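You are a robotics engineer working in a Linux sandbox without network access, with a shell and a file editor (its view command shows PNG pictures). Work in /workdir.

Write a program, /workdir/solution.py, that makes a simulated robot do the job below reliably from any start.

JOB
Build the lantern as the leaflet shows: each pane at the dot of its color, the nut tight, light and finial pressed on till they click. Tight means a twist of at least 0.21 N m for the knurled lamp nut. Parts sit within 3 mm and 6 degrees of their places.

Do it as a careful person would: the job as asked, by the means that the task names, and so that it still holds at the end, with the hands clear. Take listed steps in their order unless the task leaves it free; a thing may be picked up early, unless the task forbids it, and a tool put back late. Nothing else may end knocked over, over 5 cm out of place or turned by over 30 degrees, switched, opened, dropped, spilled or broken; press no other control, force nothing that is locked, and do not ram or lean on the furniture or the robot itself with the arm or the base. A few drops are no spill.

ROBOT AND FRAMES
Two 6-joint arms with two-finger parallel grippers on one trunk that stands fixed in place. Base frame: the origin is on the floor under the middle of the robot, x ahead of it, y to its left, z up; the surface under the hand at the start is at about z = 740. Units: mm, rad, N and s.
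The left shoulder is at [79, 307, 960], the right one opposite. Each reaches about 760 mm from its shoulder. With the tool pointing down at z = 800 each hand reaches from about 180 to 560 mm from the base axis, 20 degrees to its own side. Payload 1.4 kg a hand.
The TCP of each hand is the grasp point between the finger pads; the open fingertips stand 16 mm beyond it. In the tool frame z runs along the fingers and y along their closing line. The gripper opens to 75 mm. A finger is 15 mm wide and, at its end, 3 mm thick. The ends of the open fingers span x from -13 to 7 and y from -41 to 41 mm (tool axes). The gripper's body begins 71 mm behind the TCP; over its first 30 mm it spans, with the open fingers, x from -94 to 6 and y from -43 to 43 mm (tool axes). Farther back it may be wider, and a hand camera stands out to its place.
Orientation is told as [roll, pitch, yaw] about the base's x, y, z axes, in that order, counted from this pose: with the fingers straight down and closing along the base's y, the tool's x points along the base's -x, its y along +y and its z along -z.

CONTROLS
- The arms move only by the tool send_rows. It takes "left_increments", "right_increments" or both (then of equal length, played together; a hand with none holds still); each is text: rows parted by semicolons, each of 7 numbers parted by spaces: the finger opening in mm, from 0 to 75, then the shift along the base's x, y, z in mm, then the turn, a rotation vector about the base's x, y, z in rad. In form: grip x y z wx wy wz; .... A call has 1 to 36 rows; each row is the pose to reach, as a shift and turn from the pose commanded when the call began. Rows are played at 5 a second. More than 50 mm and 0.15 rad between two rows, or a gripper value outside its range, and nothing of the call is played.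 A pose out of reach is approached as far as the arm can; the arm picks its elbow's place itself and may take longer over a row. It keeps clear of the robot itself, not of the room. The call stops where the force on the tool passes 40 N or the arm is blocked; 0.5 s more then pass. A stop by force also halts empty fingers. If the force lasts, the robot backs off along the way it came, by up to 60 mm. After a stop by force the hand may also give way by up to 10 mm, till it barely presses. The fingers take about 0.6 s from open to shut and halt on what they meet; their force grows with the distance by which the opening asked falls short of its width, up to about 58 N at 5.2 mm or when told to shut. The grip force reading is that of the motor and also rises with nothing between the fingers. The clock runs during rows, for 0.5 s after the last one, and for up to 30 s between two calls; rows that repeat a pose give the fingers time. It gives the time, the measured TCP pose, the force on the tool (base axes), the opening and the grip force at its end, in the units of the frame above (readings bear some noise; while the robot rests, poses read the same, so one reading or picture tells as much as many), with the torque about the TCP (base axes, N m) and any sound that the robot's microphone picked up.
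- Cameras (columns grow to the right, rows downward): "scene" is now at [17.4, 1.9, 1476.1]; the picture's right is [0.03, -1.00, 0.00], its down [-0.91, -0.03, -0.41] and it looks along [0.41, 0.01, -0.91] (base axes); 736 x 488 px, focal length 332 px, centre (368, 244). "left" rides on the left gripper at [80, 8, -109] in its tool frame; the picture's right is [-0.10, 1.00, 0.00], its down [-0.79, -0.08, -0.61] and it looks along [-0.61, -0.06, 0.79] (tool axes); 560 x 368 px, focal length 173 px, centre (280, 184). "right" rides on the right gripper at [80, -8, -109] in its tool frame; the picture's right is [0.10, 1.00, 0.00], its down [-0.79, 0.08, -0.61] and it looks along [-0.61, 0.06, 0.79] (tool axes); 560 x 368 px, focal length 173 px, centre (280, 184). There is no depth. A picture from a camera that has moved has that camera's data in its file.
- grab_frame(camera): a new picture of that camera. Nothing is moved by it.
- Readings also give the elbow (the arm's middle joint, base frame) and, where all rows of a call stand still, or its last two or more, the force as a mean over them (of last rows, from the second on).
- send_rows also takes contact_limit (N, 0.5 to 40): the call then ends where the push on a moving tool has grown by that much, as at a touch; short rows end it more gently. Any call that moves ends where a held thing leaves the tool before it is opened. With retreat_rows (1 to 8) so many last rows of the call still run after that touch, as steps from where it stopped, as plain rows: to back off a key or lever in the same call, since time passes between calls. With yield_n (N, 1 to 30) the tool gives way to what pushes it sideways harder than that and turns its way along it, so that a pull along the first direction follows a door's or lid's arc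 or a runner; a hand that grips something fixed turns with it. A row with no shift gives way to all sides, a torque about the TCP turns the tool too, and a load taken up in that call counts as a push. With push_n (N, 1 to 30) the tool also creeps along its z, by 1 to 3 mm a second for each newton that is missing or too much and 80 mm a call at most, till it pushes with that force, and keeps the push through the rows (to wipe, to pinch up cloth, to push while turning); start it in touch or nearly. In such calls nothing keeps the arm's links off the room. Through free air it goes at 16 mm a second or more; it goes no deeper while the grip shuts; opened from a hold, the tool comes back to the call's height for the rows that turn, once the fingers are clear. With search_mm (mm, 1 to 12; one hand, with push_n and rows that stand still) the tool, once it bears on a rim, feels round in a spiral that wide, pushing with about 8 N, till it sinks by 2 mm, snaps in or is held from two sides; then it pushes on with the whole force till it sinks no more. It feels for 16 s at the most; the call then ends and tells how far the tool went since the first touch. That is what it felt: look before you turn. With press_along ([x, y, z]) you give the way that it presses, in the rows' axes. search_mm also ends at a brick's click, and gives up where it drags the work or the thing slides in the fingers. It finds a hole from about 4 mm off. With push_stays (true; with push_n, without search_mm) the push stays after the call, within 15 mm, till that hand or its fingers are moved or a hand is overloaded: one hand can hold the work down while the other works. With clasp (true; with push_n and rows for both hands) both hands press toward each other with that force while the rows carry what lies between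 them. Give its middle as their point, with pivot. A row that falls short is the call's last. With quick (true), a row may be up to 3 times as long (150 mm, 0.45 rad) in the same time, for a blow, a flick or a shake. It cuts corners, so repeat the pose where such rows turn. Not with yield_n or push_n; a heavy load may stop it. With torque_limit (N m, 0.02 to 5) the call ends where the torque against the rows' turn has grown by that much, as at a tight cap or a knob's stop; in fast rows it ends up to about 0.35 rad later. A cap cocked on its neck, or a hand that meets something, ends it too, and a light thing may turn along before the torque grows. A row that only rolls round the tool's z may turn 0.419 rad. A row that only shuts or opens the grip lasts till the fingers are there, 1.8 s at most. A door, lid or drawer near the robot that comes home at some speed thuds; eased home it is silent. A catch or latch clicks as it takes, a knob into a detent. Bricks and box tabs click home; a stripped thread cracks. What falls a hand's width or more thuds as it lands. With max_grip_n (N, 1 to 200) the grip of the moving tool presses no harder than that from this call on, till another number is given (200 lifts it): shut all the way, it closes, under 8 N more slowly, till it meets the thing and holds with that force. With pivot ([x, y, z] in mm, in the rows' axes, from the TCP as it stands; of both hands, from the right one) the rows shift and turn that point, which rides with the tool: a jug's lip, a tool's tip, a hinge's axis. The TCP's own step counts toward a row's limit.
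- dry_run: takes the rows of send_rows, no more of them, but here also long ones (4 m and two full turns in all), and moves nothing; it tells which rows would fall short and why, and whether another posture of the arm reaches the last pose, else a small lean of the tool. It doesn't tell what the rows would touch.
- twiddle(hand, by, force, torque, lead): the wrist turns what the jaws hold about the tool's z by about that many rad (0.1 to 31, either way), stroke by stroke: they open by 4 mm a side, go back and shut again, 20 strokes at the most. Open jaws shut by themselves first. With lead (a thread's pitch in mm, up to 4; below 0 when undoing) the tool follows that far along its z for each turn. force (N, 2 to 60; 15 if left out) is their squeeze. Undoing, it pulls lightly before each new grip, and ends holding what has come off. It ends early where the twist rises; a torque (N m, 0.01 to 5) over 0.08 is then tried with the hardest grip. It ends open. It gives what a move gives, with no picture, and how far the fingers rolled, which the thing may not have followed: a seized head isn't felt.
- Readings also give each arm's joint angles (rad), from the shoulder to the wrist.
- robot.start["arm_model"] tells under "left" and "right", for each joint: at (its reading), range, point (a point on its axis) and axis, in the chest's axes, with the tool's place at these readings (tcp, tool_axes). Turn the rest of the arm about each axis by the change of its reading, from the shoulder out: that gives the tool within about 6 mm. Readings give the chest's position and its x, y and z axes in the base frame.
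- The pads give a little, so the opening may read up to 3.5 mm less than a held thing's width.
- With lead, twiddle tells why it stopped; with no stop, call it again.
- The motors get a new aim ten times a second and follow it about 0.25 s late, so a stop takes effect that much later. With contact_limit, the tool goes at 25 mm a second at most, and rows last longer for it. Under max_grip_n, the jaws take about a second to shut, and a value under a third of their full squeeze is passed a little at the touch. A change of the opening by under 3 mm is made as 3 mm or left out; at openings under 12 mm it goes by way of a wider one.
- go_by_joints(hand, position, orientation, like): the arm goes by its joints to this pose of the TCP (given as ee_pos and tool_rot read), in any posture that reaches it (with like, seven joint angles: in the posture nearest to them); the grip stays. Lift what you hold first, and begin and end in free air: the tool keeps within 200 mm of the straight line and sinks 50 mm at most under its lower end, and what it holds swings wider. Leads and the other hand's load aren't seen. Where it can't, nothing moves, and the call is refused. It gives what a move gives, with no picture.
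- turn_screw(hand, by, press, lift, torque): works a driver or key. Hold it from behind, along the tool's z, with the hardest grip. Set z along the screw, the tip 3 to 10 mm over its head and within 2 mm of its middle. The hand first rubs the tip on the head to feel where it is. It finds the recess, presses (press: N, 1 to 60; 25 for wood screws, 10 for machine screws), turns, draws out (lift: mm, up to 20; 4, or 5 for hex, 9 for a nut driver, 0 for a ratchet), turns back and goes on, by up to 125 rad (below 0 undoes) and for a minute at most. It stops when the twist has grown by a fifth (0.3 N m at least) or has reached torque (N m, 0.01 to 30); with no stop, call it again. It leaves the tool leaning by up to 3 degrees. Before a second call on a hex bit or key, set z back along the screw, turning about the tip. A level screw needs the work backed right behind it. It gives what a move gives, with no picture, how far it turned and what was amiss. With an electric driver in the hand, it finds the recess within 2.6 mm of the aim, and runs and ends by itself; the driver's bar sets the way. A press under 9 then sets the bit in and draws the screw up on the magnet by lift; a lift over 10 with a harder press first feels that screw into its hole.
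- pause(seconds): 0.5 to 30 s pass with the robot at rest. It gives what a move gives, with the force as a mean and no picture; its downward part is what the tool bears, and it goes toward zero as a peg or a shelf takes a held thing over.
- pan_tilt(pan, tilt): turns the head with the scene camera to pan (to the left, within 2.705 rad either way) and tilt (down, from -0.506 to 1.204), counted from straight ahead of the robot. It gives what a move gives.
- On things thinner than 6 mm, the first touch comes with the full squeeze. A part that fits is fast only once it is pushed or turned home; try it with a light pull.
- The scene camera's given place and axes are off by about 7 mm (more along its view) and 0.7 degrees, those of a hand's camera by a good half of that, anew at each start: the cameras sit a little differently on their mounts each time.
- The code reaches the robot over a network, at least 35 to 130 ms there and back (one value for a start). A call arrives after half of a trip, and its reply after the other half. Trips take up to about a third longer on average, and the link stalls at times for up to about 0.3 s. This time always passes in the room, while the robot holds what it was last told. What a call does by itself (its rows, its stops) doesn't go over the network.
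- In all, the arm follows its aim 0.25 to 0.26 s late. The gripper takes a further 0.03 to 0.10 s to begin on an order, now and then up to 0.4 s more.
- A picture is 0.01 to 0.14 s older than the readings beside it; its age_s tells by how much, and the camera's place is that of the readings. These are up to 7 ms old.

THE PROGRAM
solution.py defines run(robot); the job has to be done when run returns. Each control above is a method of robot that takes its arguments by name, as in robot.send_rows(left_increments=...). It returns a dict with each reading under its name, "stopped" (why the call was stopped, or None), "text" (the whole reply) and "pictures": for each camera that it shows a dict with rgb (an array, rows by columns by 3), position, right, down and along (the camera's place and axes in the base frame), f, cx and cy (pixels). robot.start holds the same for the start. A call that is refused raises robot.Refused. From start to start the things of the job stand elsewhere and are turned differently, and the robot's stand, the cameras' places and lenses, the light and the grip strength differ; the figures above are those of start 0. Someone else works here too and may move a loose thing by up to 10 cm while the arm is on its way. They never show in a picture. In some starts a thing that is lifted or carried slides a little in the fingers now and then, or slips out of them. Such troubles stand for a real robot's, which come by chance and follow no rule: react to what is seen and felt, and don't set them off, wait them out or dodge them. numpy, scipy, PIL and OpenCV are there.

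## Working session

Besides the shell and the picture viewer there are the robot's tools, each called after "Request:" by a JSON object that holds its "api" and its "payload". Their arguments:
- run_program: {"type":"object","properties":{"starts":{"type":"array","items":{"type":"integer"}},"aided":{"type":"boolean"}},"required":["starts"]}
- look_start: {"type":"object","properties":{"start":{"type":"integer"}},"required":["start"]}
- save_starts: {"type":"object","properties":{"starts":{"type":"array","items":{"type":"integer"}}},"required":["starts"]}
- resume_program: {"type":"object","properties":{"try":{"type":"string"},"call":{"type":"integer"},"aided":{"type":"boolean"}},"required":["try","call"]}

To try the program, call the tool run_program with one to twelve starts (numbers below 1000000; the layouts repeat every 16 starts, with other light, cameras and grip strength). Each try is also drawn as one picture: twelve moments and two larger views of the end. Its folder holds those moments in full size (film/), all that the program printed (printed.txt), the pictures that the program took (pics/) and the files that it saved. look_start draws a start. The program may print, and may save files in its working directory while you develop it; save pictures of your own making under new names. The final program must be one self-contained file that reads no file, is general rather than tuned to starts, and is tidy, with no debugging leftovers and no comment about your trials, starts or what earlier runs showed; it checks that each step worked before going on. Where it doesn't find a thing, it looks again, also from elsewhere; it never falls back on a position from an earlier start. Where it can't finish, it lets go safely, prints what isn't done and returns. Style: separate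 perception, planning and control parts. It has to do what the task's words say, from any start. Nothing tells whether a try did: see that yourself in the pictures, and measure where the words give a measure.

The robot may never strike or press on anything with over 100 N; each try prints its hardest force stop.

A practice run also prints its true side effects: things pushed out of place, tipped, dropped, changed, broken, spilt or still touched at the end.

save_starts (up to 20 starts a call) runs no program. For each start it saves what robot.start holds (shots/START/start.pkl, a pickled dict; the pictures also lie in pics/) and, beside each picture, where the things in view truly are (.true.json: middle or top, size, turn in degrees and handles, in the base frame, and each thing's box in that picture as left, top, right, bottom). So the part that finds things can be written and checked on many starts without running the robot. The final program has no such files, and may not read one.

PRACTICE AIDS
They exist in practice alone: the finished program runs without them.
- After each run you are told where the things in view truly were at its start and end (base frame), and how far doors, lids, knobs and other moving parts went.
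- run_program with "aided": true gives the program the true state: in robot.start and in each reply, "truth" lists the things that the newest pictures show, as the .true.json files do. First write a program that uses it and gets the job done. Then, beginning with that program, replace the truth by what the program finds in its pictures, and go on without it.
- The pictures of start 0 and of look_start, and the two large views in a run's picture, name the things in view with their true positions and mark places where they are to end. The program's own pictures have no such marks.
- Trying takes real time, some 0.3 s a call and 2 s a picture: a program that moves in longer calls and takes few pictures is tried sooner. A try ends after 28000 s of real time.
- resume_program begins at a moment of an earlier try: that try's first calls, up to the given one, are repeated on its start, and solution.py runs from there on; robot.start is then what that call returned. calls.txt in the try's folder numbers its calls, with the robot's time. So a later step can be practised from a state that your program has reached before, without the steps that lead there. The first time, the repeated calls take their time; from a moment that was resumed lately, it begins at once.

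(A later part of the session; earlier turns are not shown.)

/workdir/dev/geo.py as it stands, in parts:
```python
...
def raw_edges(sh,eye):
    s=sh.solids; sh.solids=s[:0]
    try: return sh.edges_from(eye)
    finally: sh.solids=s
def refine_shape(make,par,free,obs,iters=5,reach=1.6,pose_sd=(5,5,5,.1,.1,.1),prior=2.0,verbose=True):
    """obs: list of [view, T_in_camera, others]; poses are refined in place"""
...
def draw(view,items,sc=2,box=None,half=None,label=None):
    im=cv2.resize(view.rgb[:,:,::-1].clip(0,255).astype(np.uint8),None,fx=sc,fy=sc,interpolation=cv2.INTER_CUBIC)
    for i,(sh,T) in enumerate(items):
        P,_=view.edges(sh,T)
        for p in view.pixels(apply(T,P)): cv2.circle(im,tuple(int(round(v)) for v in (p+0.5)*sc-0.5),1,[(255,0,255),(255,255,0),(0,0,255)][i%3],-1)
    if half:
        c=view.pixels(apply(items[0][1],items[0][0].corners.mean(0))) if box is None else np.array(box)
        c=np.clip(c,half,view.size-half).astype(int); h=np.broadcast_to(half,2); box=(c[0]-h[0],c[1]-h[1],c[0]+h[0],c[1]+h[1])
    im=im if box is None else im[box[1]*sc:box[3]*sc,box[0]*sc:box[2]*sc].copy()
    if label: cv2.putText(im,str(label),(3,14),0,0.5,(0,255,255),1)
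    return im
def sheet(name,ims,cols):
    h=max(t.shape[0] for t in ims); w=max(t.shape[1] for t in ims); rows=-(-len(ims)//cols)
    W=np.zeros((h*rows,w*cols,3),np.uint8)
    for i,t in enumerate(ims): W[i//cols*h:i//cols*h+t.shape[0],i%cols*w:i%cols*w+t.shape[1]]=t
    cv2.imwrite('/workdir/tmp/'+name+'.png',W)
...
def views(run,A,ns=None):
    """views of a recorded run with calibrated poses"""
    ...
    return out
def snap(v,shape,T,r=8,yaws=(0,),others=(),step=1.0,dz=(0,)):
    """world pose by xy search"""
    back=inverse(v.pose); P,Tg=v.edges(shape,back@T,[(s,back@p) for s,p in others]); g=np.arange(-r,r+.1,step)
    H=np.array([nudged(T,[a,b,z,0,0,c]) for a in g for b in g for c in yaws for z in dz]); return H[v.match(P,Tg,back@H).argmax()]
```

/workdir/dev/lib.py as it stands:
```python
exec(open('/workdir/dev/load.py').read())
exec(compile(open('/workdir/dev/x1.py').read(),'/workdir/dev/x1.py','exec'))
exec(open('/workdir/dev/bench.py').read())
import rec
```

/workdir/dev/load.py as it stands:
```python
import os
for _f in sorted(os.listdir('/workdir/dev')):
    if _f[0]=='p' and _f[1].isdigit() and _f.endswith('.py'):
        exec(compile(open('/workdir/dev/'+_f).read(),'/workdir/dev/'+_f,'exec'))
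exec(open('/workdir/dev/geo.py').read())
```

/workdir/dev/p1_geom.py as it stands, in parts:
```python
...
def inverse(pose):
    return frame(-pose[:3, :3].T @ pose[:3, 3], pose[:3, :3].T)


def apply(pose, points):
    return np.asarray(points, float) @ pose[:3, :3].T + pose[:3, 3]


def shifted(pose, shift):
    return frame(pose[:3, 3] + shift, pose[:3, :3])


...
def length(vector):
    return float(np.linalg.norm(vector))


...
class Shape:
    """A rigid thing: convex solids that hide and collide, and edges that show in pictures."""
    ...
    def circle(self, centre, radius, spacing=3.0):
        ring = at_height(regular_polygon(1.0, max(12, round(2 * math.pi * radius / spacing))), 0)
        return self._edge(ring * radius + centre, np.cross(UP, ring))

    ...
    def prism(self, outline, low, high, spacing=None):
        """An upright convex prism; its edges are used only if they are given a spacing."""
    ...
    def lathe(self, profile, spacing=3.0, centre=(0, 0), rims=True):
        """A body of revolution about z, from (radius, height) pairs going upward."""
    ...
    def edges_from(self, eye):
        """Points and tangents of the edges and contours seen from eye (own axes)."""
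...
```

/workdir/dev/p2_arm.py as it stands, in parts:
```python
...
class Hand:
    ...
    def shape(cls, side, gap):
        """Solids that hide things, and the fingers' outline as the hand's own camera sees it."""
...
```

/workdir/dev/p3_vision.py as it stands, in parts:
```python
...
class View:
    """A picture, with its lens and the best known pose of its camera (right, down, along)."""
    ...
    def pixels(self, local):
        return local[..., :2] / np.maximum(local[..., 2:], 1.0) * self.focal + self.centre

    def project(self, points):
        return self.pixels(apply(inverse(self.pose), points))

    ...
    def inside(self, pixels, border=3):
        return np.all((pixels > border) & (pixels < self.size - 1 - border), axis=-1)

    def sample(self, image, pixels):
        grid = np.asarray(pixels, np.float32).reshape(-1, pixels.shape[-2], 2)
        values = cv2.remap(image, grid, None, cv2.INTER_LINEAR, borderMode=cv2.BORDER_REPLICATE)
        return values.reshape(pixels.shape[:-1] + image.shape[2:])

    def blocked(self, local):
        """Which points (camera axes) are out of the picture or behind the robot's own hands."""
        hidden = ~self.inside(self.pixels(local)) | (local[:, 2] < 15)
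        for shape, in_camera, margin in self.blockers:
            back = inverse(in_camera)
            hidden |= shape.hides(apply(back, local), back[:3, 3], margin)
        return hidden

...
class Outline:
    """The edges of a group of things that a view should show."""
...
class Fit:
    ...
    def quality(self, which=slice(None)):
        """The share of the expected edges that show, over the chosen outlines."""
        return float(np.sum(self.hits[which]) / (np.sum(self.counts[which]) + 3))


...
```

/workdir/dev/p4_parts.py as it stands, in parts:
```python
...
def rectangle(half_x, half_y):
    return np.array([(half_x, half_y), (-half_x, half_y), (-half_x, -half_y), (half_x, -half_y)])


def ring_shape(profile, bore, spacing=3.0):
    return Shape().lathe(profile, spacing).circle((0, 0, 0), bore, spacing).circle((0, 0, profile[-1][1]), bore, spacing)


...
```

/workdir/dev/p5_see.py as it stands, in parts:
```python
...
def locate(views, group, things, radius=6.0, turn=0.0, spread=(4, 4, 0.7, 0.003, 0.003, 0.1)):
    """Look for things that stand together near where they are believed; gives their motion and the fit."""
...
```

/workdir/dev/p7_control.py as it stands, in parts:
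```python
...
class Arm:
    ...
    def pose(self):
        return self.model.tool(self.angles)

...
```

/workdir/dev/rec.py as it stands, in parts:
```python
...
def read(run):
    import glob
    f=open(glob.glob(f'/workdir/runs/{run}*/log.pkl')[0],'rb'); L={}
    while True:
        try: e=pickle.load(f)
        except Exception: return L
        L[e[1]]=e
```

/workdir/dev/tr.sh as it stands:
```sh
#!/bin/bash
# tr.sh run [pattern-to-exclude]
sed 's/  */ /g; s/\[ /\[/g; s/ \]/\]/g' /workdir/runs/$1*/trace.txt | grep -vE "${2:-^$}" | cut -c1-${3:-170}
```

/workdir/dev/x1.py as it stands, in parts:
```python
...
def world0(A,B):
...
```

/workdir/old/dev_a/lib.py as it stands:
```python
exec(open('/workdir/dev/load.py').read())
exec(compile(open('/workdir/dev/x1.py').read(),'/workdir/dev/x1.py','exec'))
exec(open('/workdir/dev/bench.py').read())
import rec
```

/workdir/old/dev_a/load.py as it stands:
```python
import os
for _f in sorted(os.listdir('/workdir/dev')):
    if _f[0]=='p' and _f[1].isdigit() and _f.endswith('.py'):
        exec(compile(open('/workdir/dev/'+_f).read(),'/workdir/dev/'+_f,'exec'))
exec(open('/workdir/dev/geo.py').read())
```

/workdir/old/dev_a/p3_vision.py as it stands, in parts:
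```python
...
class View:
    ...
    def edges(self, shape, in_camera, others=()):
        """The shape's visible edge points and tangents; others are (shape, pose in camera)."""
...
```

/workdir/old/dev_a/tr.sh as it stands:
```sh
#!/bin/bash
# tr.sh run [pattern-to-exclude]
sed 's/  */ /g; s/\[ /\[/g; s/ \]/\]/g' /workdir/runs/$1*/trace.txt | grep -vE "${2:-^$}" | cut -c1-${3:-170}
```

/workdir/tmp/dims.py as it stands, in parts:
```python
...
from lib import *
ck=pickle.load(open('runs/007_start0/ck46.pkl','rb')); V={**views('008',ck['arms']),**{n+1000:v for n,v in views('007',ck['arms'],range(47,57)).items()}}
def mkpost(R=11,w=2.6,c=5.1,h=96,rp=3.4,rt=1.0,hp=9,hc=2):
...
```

View /workdir/tmp/m.png

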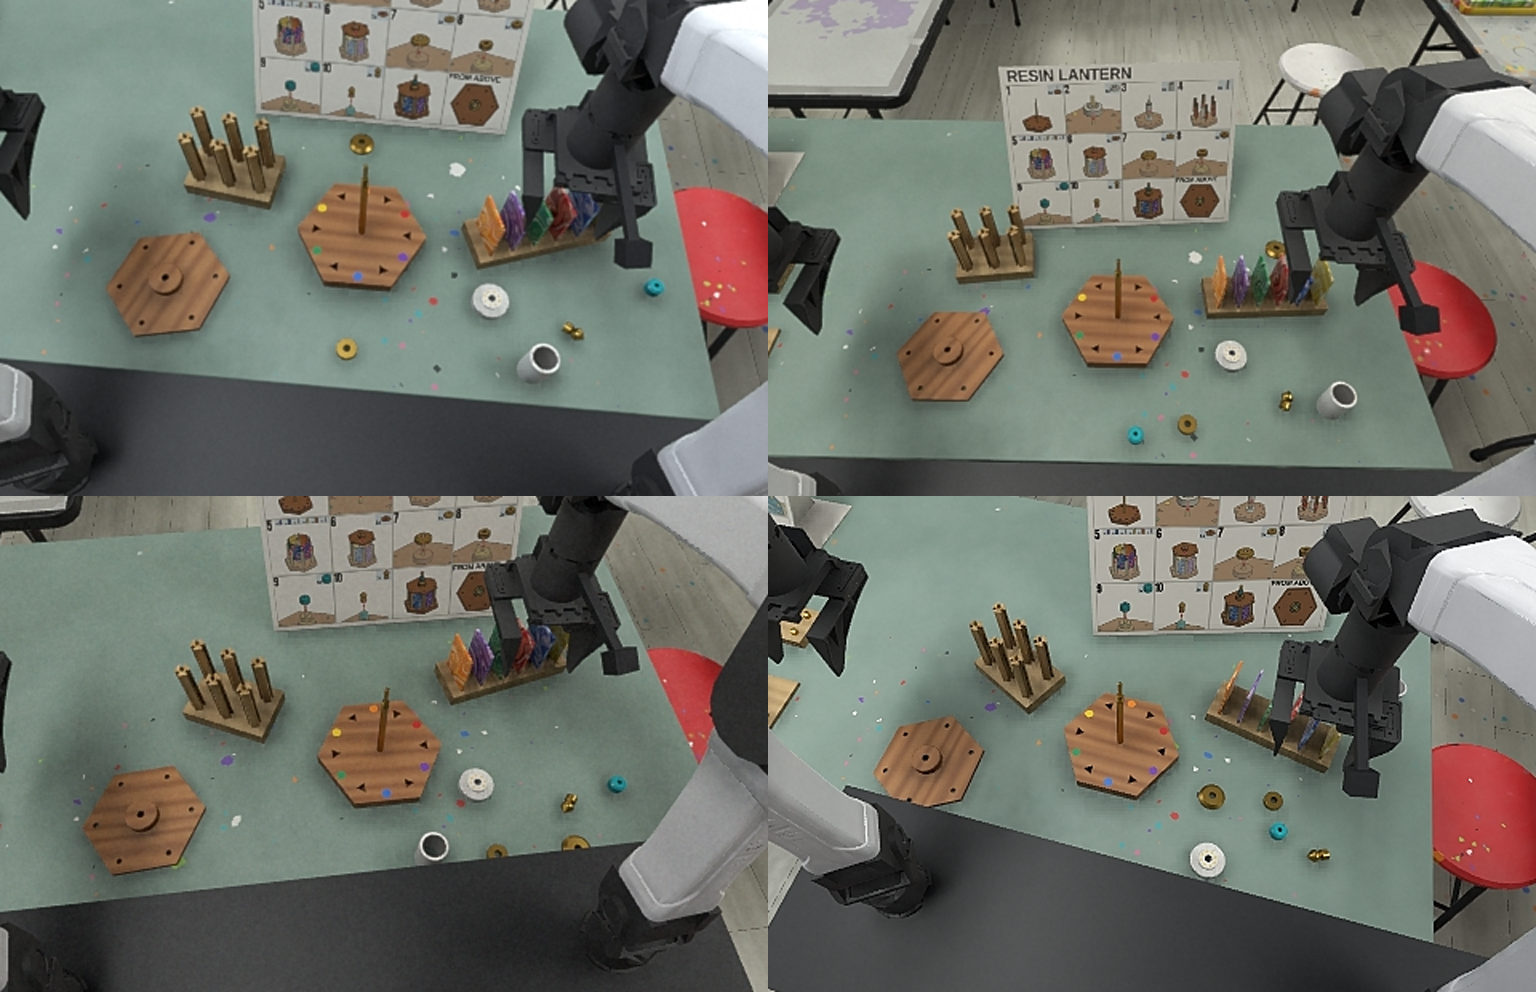

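```bash
cd /workdir; python - <<'E'
import json,glob,collections
names=collections.defaultdict(list)
for s in range(16):
    seen={}
    for f in glob.glob(f'shots/{s}/pics/*.true.json'):
        for t in json.load(open(f))['things']: seen[(t['name'],tuple(t['centre']))]=t
    for t in seen.values(): names[t['name']].append((s,t))
for n,L in names.items():
    t=L[0][1]; print(n,len(L),t['size'],t.get('foot_top_z'),t.get('tilt'), [ (s,[int(x) for x in t['centre'][:2]],int(t['yaw'])) for s,t in L][:16] if ('leaflet' in n or 'base' in n or 'holder' in n) else (min(t['centre'][0] for s,t in L),max(t['centre'][0] for s,t in L),min(t['centre'][1] for s,t in L),max(t['centre'][1] for s,t in L)))
E
grep -n "MOST_ROWS" -r old/dev_a/*.py | head -3; python - <<'E'
import pickle
d=pickle.load(open('/workdir/shots/3/start.pkl','rb')); print(d.keys()); print({k:d[k] for k in d if 'head' in k or 'ee_pos' in k or 'chest' in k})
E
```

```text
diffuser tube 16 [38.0, 38.0, 60.0] [740.0, 800.0] 0 (200.0, 608.0, -487.0, 133.0)
lantern post 96 [19.0, 22.0, 120.0] [747.0, 867.0] 0 (412.0, 592.0, 76.0, 373.0)
red resin pane 16 [57.0, 4.0, 95.0] [746.0, 841.0] 0 (437.0, 538.0, -393.0, -138.0)
orange resin pane 16 [57.0, 4.0, 95.0] [746.0, 841.0] 0 (416.0, 556.0, -292.0, -39.0)
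yellow resin pane 16 [57.0, 4.0, 95.0] [746.0, 841.0] 0 (443.0, 555.0, -459.0, -204.0)
green resin pane 16 [57.0, 4.0, 95.0] [746.0, 841.0] 0 (430.0, 544.0, -359.0, -105.0)
blue resin pane 16 [57.0, 4.0, 95.0] [746.0, 841.0] 0 (442.0, 544.0, -426.0, -171.0)
purple resin pane 16 [57.0, 4.0, 95.0] [746.0, 841.0] 0 (423.0, 550.0, -326.0, -72.0)
lantern roof 16 [176.0, 152.0, 22.0] [740.0, 762.0] 0 (257.0, 351.0, 186.0, 418.0)
roof cap 16 [40.0, 40.0, 10.0] [740.0, 750.0] 0 (188.0, 646.0, -400.0, 22.0)
resin bead 16 [24.0, 24.0, 18.0] [740.0, 758.0] 0 (226.0, 655.0, -436.0, 204.0)
old/dev_a/p7_control.py:42:    MOST_ROWS = 26
old/dev_a/p7_control.py:90:        for poses in np.array_split(self.model.linkage.chain(rows)[0], math.ceil(len(rows) / self.MOST_ROWS)):
dict_keys(['stopped', 'text', 'clock', 'left_ee_pos', 'left_tool_rot', 'left_wrist_force', 'left_ft_torque', 'left_finger_gap', 'left_grip_force', 'left_joint angles', 'left_elbow', 'right_ee_pos', 'right_tool_rot', 'right_wrist_force', 'right_ft_torque', 'right_finger_gap', 'right_grip_force', 'right_joint angles', 'right_elbow', 'chest position', 'chest axes', 'head pan, tilt', 'pictures', 'arm_model'])
{'left_ee_pos': [256.6, 463.1, 1010.1], 'right_ee_pos': [261.9, -458.0, 991.7], 'chest position': [0.2, -0.0, 960.0], 'chest axes': [[1.0, 0.0, 0.0], [0.0, 1.0, 0.0], [0.0, 0.0, 1.0]], 'head pan, tilt': [0.257, 1.178]}
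```

```bash
cd /workdir; cat > tmp/c1.py <<'E'
import sys; sys.path.insert(0,'/workdir/dev')
from lib import *
import json
ims=[]
for s in (0,3,5,9,11,14):
    d=pickle.load(open(f'shots/{s}/start.pkl','rb')); v=View(d['pictures']['scene'])
    g=np.array([(x,y,740) for x in range(210,560,10) for y in range(-400,400,10)],float); px=v.project(g); px=px[v.inside(px)]
    l=np.log(cv2.GaussianBlur(v.rgb,(0,0),0.6)+8); t=np.median(v.sample(l,px),axis=0); l=l-t
    print(s,np.exp(t)-8,v.focal,v.size)
    c1=l[...,0]-l[...,1]; c2=l[...,2]-l[...,1]
    im=np.dstack([128+c2*200,128+l[...,1]*100,128+c1*200]).clip(0,255).astype(np.uint8)
    ims.append(im[60:400,110:640])
sheet('m',ims,3)
E
python tmp/c1.py; dev/tr.sh 024 '^$' 260 | grep -E "leaflet|holder|finial|glow|light|nut" | head
```

```text
0 [121.642 126.357 113.161] 332.5 [736 488]
3 [110.501 127.125 120.228] 359.7 [736 488]
5 [117.479 120.679 104.557] 362.7 [736 488]
9 [121.457 131.152 115.781] 318.8 [736 488]
11 [76.725 78.778 69.343] 364.9 [736 488]
14 [118.487 129.157 115.423] 356.6 [736 488]
[1] right {'name': 'knurled lamp nut', 'centre': [367.0, 12.0, 908.0], 'size': [28.0, 28.0, 11.0], 'yaw': -159.0, 'tilt': 2, 'foot_top_z': [902.0, 914.0]}
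[1] right {'name': 'brass finial', 'centre': [193.0, -322.0, 749.0], 'size': [18.0, 18.0, 30.0], 'yaw': -27.0, 'tilt': 87, 'foot_top_z': [739.0, 759.0]}
[1] right {'name': 'post holder', 'centre': [454.0, 209.0, 752.0], 'size': [136.0, 88.0, 24.0], 'yaw': -76.0, 'tilt': 0, 'foot_top_z': [740.0, 764.0]}
[2] left {'name': 'knurled lamp nut', 'centre': [367.0, 12.0, 908.0], 'size': [28.0, 28.0, 11.0], 'yaw': -159.0, 'tilt': 2, 'foot_top_z': [902.0, 914.0]}
[2] left {'name': 'brass finial', 'centre': [193.0, -322.0, 749.0], 'size': [18.0, 18.0, 30.0], 'yaw': -27.0, 'tilt': 87, 'foot_top_z': [739.0, 759.0]}
[2] left {'name': 'post holder', 'centre': [454.0, 209.0, 752.0], 'size': [136.0, 88.0, 24.0], 'yaw': -76.0, 'tilt': 0, 'foot_top_z': [740.0, 764.0]}
[3] scene {'name': 'knurled lamp nut', 'centre': [367.0, 12.0, 908.0], 'size': [28.0, 28.0, 11.0], 'yaw': -159.0, 'tilt': 2, 'foot_top_z': [902.0, 914.0]}
[3] scene {'name': 'brass finial', 'centre': [193.0, -322.0, 749.0], 'size': [18.0, 18.0, 30.0], 'yaw': -27.0, 'tilt': 87, 'foot_top_z': [739.0, 759.0]}
[3] scene {'name': 'post holder', 'centre': [454.0, 209.0, 752.0], 'size': [136.0, 88.0, 24.0], 'yaw': -76.0, 'tilt': 0, 'foot_top_z': [740.0, 764.0]}
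```

View /workdir/tmp/m.png

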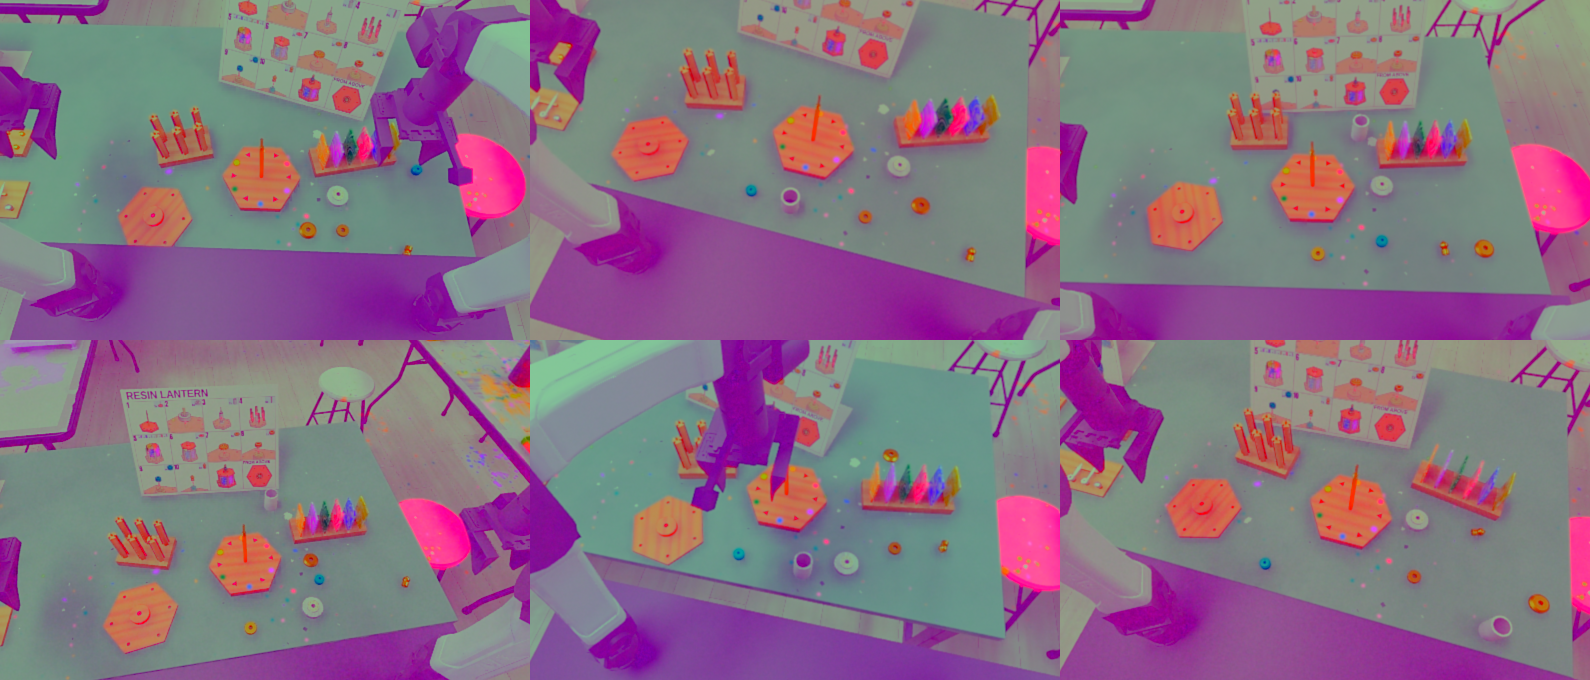

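```bash
cd /workdir; python - <<'E'
p='dev/geo.py'; s=open(p).read()
s=s.replace("s=sh.solids; sh.solids=s[:0]","s=sh.solids; sh.solids=[]")
s=s.replace("        P,_=view.edges(sh,T)\n","        P,_=sh.edges_from(inverse(T)[:3,3]); P=P[~view.blocked(apply(T,P))]\n")
s=s[:s.index("def snap(")]
open(p,'w').write(s)
E
cat > tmp/s1.py <<'E'
import sys; sys.path.insert(0,'/workdir/dev')
from lib import *
d=pickle.load(open('runs/007_start0/ck46.pkl','rb')); V=views('008',d['arms'])
class R: start=rec.read('008')[46][3]
A={}
W=world0(A,d['B']); ims=[]; OBS={}
for t in W.things:
    if t.kind in ('light','cap','nut','bead','finial','tube'):
        t.pose=shifted(t.pose,-UP*1.5)
        c=sorted((length(t.middle-v.pose[:3,3]),n) for n,v in V.items() if v.name!='scene' and len(Outline(v,[t],W.things).points)>0.8*len(t.shape.edges_from(apply(inverse(t.pose),v.pose[:3,3]))[0]))
        print(t.kind,[(round(a),n) for a,n in c[:6]]); OBS[t.kind]=[]
        for dist,n in c[:5]:
            v=V[n]; m,f=locate([v],[t],W.things,8,0.2 if t.kind=='finial' else 0); T=inverse(v.pose)@m@t.pose; OBS[t.kind].append([v,T])
        for v,T in OBS[t.kind][:2]:
            h=int(t.shape.radius*1.3*v.focal/T[2,3]); 
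            for it in ([(Shape().box((0,0,0),(1,1,1)),T)],[(t.shape,T)]):
                ims.append(cv2.resize(draw(v,it,8,box=v.pixels(apply(T,t.shape.middle)),half=h),(190,190),interpolation=cv2.INTER_AREA)[::-1,::-1])
sheet('m',ims,8)
E
python tmp/s1.py
```

```text
Traceback (most recent call last):
  File "/workdir/tmp/s1.py", line 4, in <module>
    class R: start=rec.read('008')[46][3]
  File "/workdir/tmp/s1.py", line 4, in R
    class R: start=rec.read('008')[46][3]
                   ~~~~~~~~~~~~~~~^^^^
KeyError: 46
```

View /workdir/tmp/m.png

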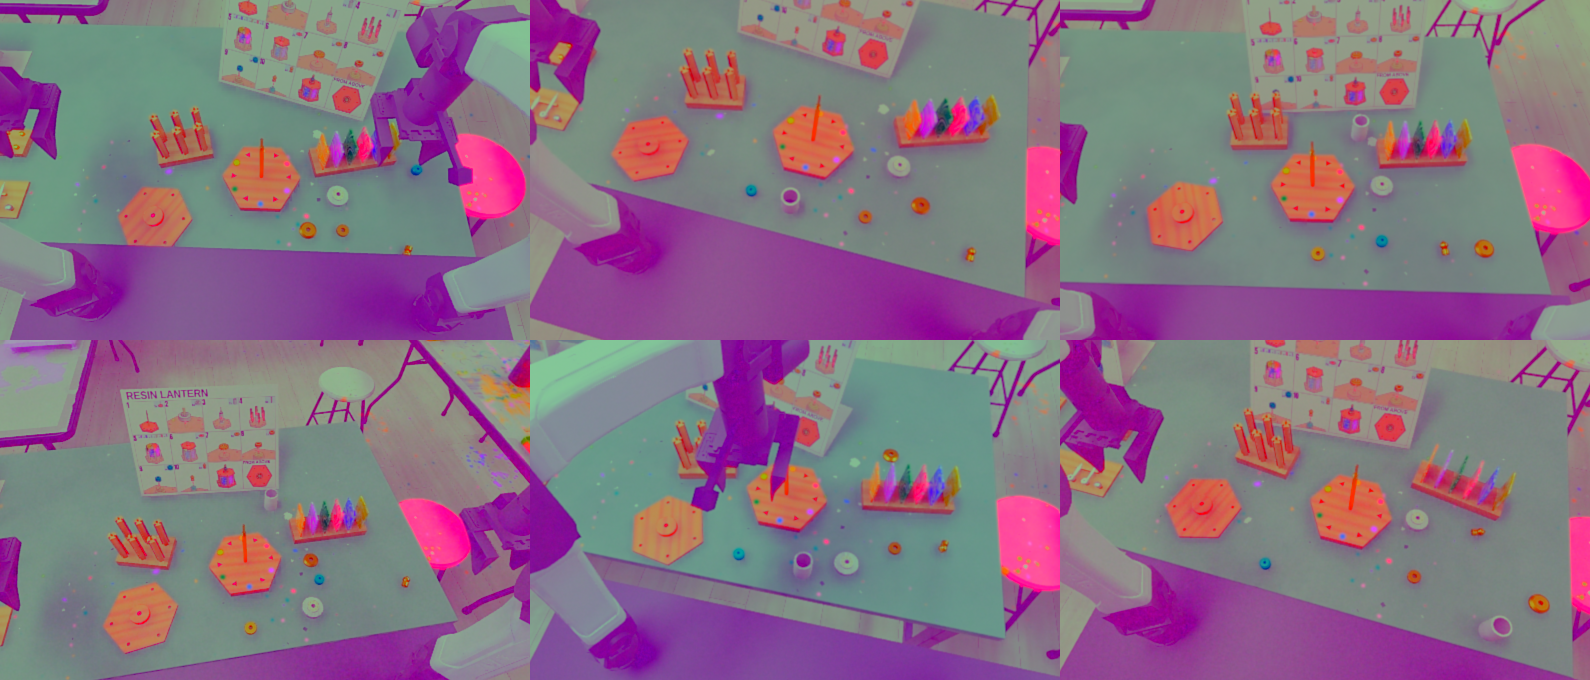

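```bash
cd /workdir; sed -i '/^class R/d' tmp/s1.py; python tmp/s1.py
```

```text
light [(158, 65), (160, 67), (161, 69), (166, 71), (177, 57), (179, 55)]
cap [(152, 61), (153, 63), (177, 55), (178, 65), (202, 57), (220, 67)]
nut [(151, 57), (151, 55), (151, 59), (168, 67), (176, 71), (189, 63)]
bead [(151, 77), (153, 73), (154, 75), (259, 51), (343, 87), (352, 59)]
tube [(160, 79), (221, 73), (296, 89), (328, 83), (643, 107)]
finial [(150, 49), (152, 51), (162, 53), (228, 59), (253, 69), (289, 63)]
```

View /workdir/tmp/m.png

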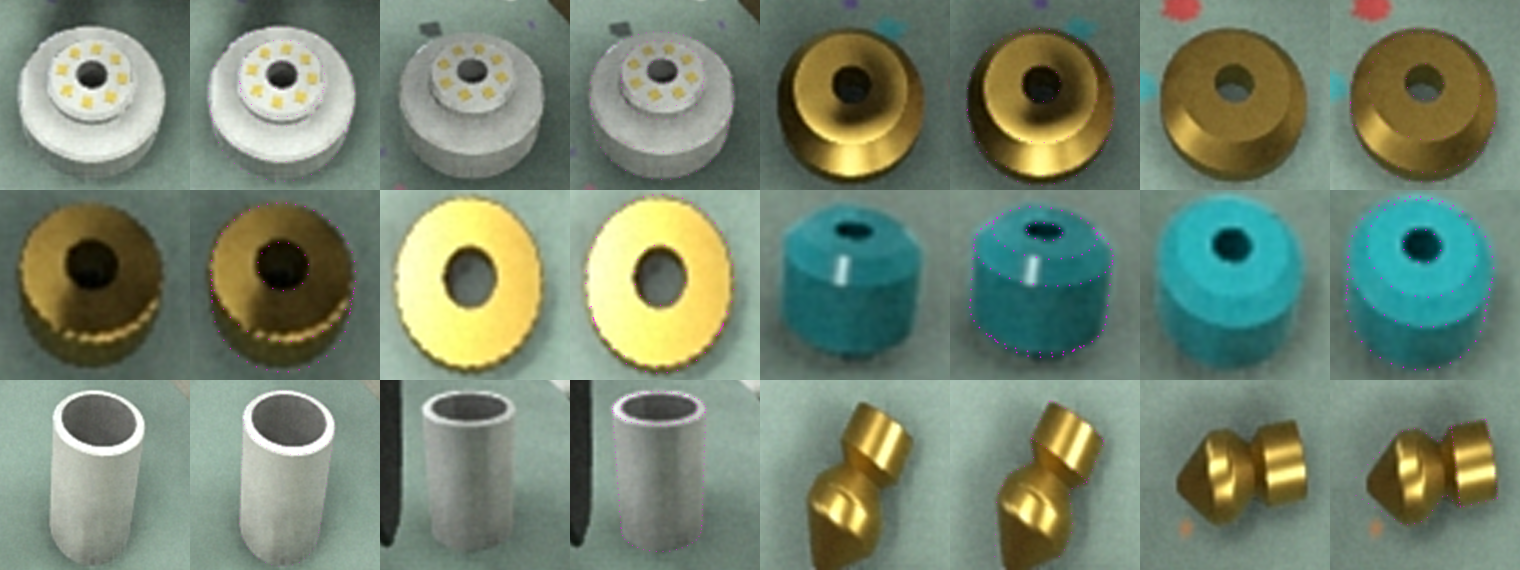

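```bash
cd /workdir; cat >> tmp/s1.py <<'E'
def fin(r0,h0,r1,h1,r2,h2,h3,r4,h4):
    return Shape().lathe([(r0,0),(r0,h0),(r1,h1),(r2,h2),(r2,h3),(r4,h4)],1.2,rims=False).circle((0,0,0),r0,1.2).circle((0,0,h0),r0,1.2)
P=dict(r0=7.9,h0=8.7,r1=4.8,h1=11.9,r2=9.0,h2=17.1,h3=21.7,r4=1.5,h4=30.0)
sd=(3,3,3,.03,.03,.03)
P=refine_shape(fin,P,[k for k in P if k not in('r2',)],OBS['finial'][:4],8,pose_sd=sd)
ims=[]
for v,T in OBS['finial'][:4]: ims.append(draw(v,[(fin(**P),T)],8,box=v.pixels(apply(T,(0,0,15))),half=24)[::-1,::-1])
def li(r0,h0,r1,h1,b): return ring_shape([(r0,0),(r0,h0),(r1,h0),(r1,h1)],b,2)
refine_shape(li,dict(r0=25,h0=15.5,r1=14,h1=22,b=5.1),['h0','r1','h1','b'],OBS['light'],6,pose_sd=sd)
def ca(r0,h0,r1,h1,b): return ring_shape([(r0,0),(r0,h0),(r1,h1)],b,2)
refine_shape(ca,dict(r0=20,h0=5,r1=15,h1=10,b=5.1),['h0','r1','h1','b'],OBS['cap'],6,pose_sd=sd)
def nu(r0,h1,b): return ring_shape([(r0,0),(r0,h1)],b,2)
refine_shape(nu,dict(r0=13.9,h1=11,b=4.9),['h1','b'],OBS['nut'],6,pose_sd=sd)
def be(r0,r1,h0,h1,r2,h2,b): return ring_shape([(r0,0),(r1,h0),(r1,h1),(r2,h2)],b,2)
refine_shape(be,dict(r0=9,r1=12,h0=3,h1=15,r2=9,h2=18,b=3.1),['r0','h0','h1','r2','b'],OBS['bead'][:4],6,pose_sd=sd)
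for t in W.things:
    if t.kind in ('pane rack','post rack'):
        t.pose=shifted(t.pose,-UP*1.5); obs=[]
        for n,v in V.items():
            if v.name!='scene' and length(t.middle-v.pose[:3,3])<330 and len(Outline(v,[t],W.things).points)>70:
                m,f=locate([v],[t],W.things,8,0.05)
                if f.quality()>0.4: obs.append([v,inverse(v.pose)@m@t.pose,[(o.shape,inverse(v.pose)@m@o.pose) for o in W.things if o.kind==t.kind[:4]]])
        print(t.kind,len(obs)); lo,hi=t.shape.bounds
        refine_shape(lambda a,b,h:Shape().prism(rectangle(a,b),0,h,5),dict(a=hi[0],b=hi[1],h=24),['a','b'],obs,6,pose_sd=(2,2,1,.01,.01,.01))
sheet('m',ims,4)
E
python tmp/s1.py | tail -9
```

```text
mad 0.125 r0=7.95(0.06) h0=9.03(0.08) r1=4.94(0.12) h1=12.34(0.17) h2=17.81(0.22) h3=22.45(0.21) r4=1.82(1.35) h4=30.29(1.48)
mad 0.128 h0=13.74(0.12) r1=13.60(0.04) h1=21.06(0.14) b=5.10(0.04)
mad 0.094 h0=5.00(2.00) r1=15.12(0.03) h1=9.18(0.07) b=5.13(0.04)
mad 0.199 h1=10.18(0.13) b=5.14(0.04)
mad 0.095 r0=9.68(0.23) h0=2.20(0.16) h1=14.46(0.09) r2=9.21(0.07) b=3.11(0.06)
post rack 3
mad 0.070 a=70.28(0.30) b=43.63(0.27)
pane rack 12
mad 0.064 a=39.60(0.18) b=104.59(0.24)
```

View /workdir/tmp/m.png

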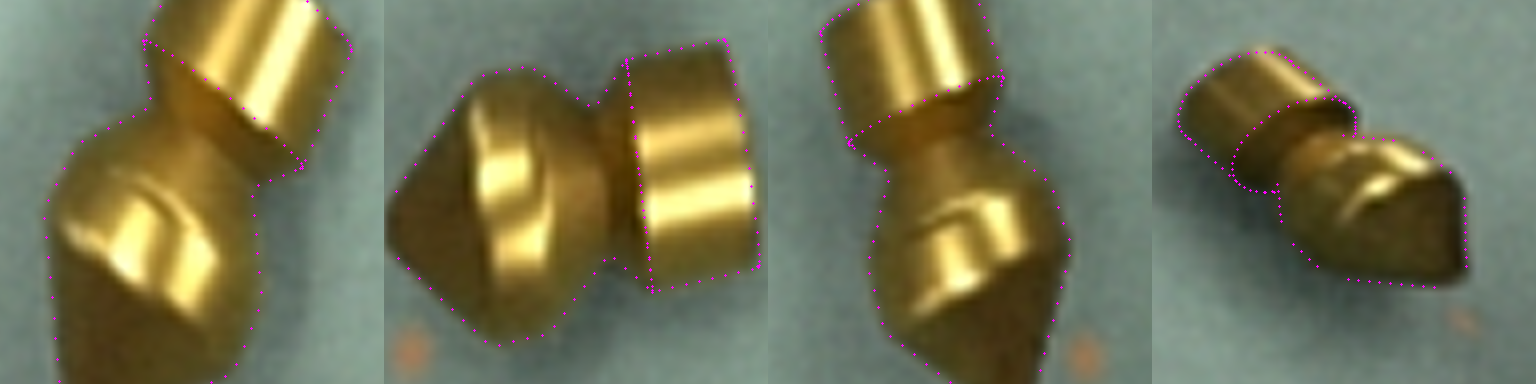

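```bash
cd /workdir; dev/tr.sh 020 'located|lantern|watch' 150 | head -58 | grep -vE "in hand|miss|shut"; dev/tr.sh 022 'located|lantern|watch|align|in hand|miss|shut' 150
```

```text
[46] PLAN light right 55.0
[60] align [0.31 0.85 6.4] [-0.51 0.2 0.74]
[63] align [-0.81 3.78 0.62] [1.76 -0.74 -1.47]
[66] align [0.57 -1.34 -1.43] [0.25 -0.13 0.38]
[69] align [-0.3 1.04 -1.44] [0.28 -0.03 -1.56]
[71] sank 8.07 [-0.46 1.01 162.5] p [358. -4.4 948.4] F [0.1 -0.2 3.9] T [-0.01 0.15 0.04] gap 48.7/58 
[76] sank 148.71 [-0.43 2.47 13.8] p [359.1 -2.5 799.7] F [-4.6 -5.4 10.7] T [-0.14 0.03 -0.02] gap 48.7/58 
[86] heard: snap
[86] pressed 14.52 [-0.08 1.79 -0.7] p [359.2 -3.1 785.1] F [-4.4 -4.9 9.9] T [-0.12 0.05 0.] gap 48.7/58 heard: snap
[88] end [0.01 -3.29 -0.19]
[90] checkpoint
[90] PLAN tube right 60.0
[104] align [-3.72 -0.22 6.08] [0.01 -0.25 1.69]
[107] align [0.82 -1.34 -1.12] [-0.45 1.46 -2.31]
[111] align [0.3 0.31 0.4] [-0.2 -0.4 0.05]
[114] sank 10.77 [0.34 0.26 146.13] p [354.9 -4.8 978.9] F [0.5 0. 2.5] T [-0.04 0.1 -0.02] gap 36.4/16 
[119] sank 128.21
[121] align [2.55 2.7 7.48] [0.05 -0.38 0.06]
[127] align [-0.75 1.04 0.45] [0.12 0.11 0.21]
[131] align [0.14 0.39 0.27] [0.4 -0.02 -0.09]
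[134] sank 8.47 [0.24 -0.04 1.78] p [356.5 -5.5 835.] F [-1.5 0.1 3.8] T [-0.06 0.1 0.04] gap 36.4/16 
[134] sank 0.0 [0.24 -0.04 1.78] p [356.5 -5.5 835.] F [-1.5 0.1 3.8] T [-0.06 0.1 0.04] gap 36.4/16 
[140] pressed 1.6 [4.93 -0.22 0.39] p [359. -3. 833.4] F [-5.5 -5.2 8.5] T [-0.1 0.13 0.1] gap 36.4/16 
[142] end [2.56 -1.19 0.48]
[144] checkpoint
[144] PLAN post left 35.0
[159] align [-4.18 3.15 2.33] [1.01 1.01 0.23]
[166] align [1.13 0.91 -0.44] [0.35 -0.15 0.31]
[171] align [0.26 0.25 0.71] [-0.05 0.07 0.33]
[176] sank 10.59 [-0.03 -0.36 9.65] p [422.9 -26.7 849.1] F [-0.9 0.4 2.9] T [0.09 0.01 -0.03] gap 18.2/58 
[179] sank 5.99 [0.09 -0.36 3.66] p [423. -26.7 843.1] F [-0.2 0.6 2.1] T [0.1 0. -0.04] gap 18.2/58 
[184] pressed 4.92 [-0.17 -1.16 -1.19] p [422.9 -26.9 838.2] F [3.6 -0.1 8.8] T [0.23 -0.2 -0.07] gap 18.2/58 
[186] end [0.15 -1.41 -0.68]
[188] checkpoint
[188] PLAN post left 35.0
[203] align [-2.84 -2.93 5.2] [0.04 -0.34 -0.5]
[210] align [3.2 2.18 0.04] [0.05 0.09 0.53]
[215] align [0.14 -0.46 0.34] [0.05 0.14 -0.18]
[217] sank 6.07 [-0.19 -0.39 13.76] p [353. -67.8 853.2] F [0.5 0.8 3.7] T [0.07 0.08 -0.01] gap 18.2/58 
[222] align [-0.49 -1.63 -2.98] [0.06 0.04 -0.46]
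[226] align [-0.23 -0.19 0.91] [-0.3 -0.08 -0.12]
[230] sank 10.55 [-0.1 -0.19 9.88] p [352.6 -67.3 848.8] F [-0.5 0.7 3.3] T [0.09 0.03 -0.08] gap 18.2/58 
[234] sank 7.07 [-0.1 -0.25 2.81] p [352.7 -67.4 841.7] F [0.2 0.9 3.8] T [0.13 0.01 -0.02] gap 18.2/58 
[238] pressed 2.69 [-0.03 -0.24 0.14] p [352.6 -67.4 839.] F [0.8 -1.8 9.] T [0.05 0.26 0.] gap 18.2/57 
[240] end [-0.04 -0.59 0.33]
[242] checkpoint
[667] PLAN roof left 30.0
[698] enter 9.88 [-1.16 -0.05 65.97] p [356. 1.9 951.1] F [0.2 -0. 1.7] T [0.11 0.06 0.] gap 45.1/58 
[700] sank 22.92
[712] enter 9.73 [0.55 -0.42 2.24] p [358.6 2.5 886.5] F [0.4 -0.4 5.6] T [-0.15 -0.2 -0.01] gap 45.1/58 
[714] pressed 2.67 [0.37 -0.37 -0.42] p [358.3 2.4 883.8] F [1. -0.6 8.7] T [0.22 0.26 0.02] gap 45.1/58 
[716] end [0.72 -1.13 0.52]
[718] checkpoint
[718] PLAN cap right 20.0
[742] enter 9.38 [0.95 -0.05 43.93] p [360.8 -3.3 944.5] F [4.4 4.7 1.7] T [-0.05 0.11 -0.03] gap 38.1/35 
[748] sank 36.04 [0.23 0.7 7.92] p [360.5 -2.4 908.4] F [1.6 2.2 2.2] T [0. 0.11 0.02] gap 38.1/34 
[751] pressed 3.16 [-0.42 0.83 4.79] p [359.9 -2.1 905.3] F [3.1 3.2 8.] T [0. 0.06 0.] gap 38.1/35 
[753] end [1.18 0.42 5.77]
[755] checkpoint
[755] PLAN nut right 5.0
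```

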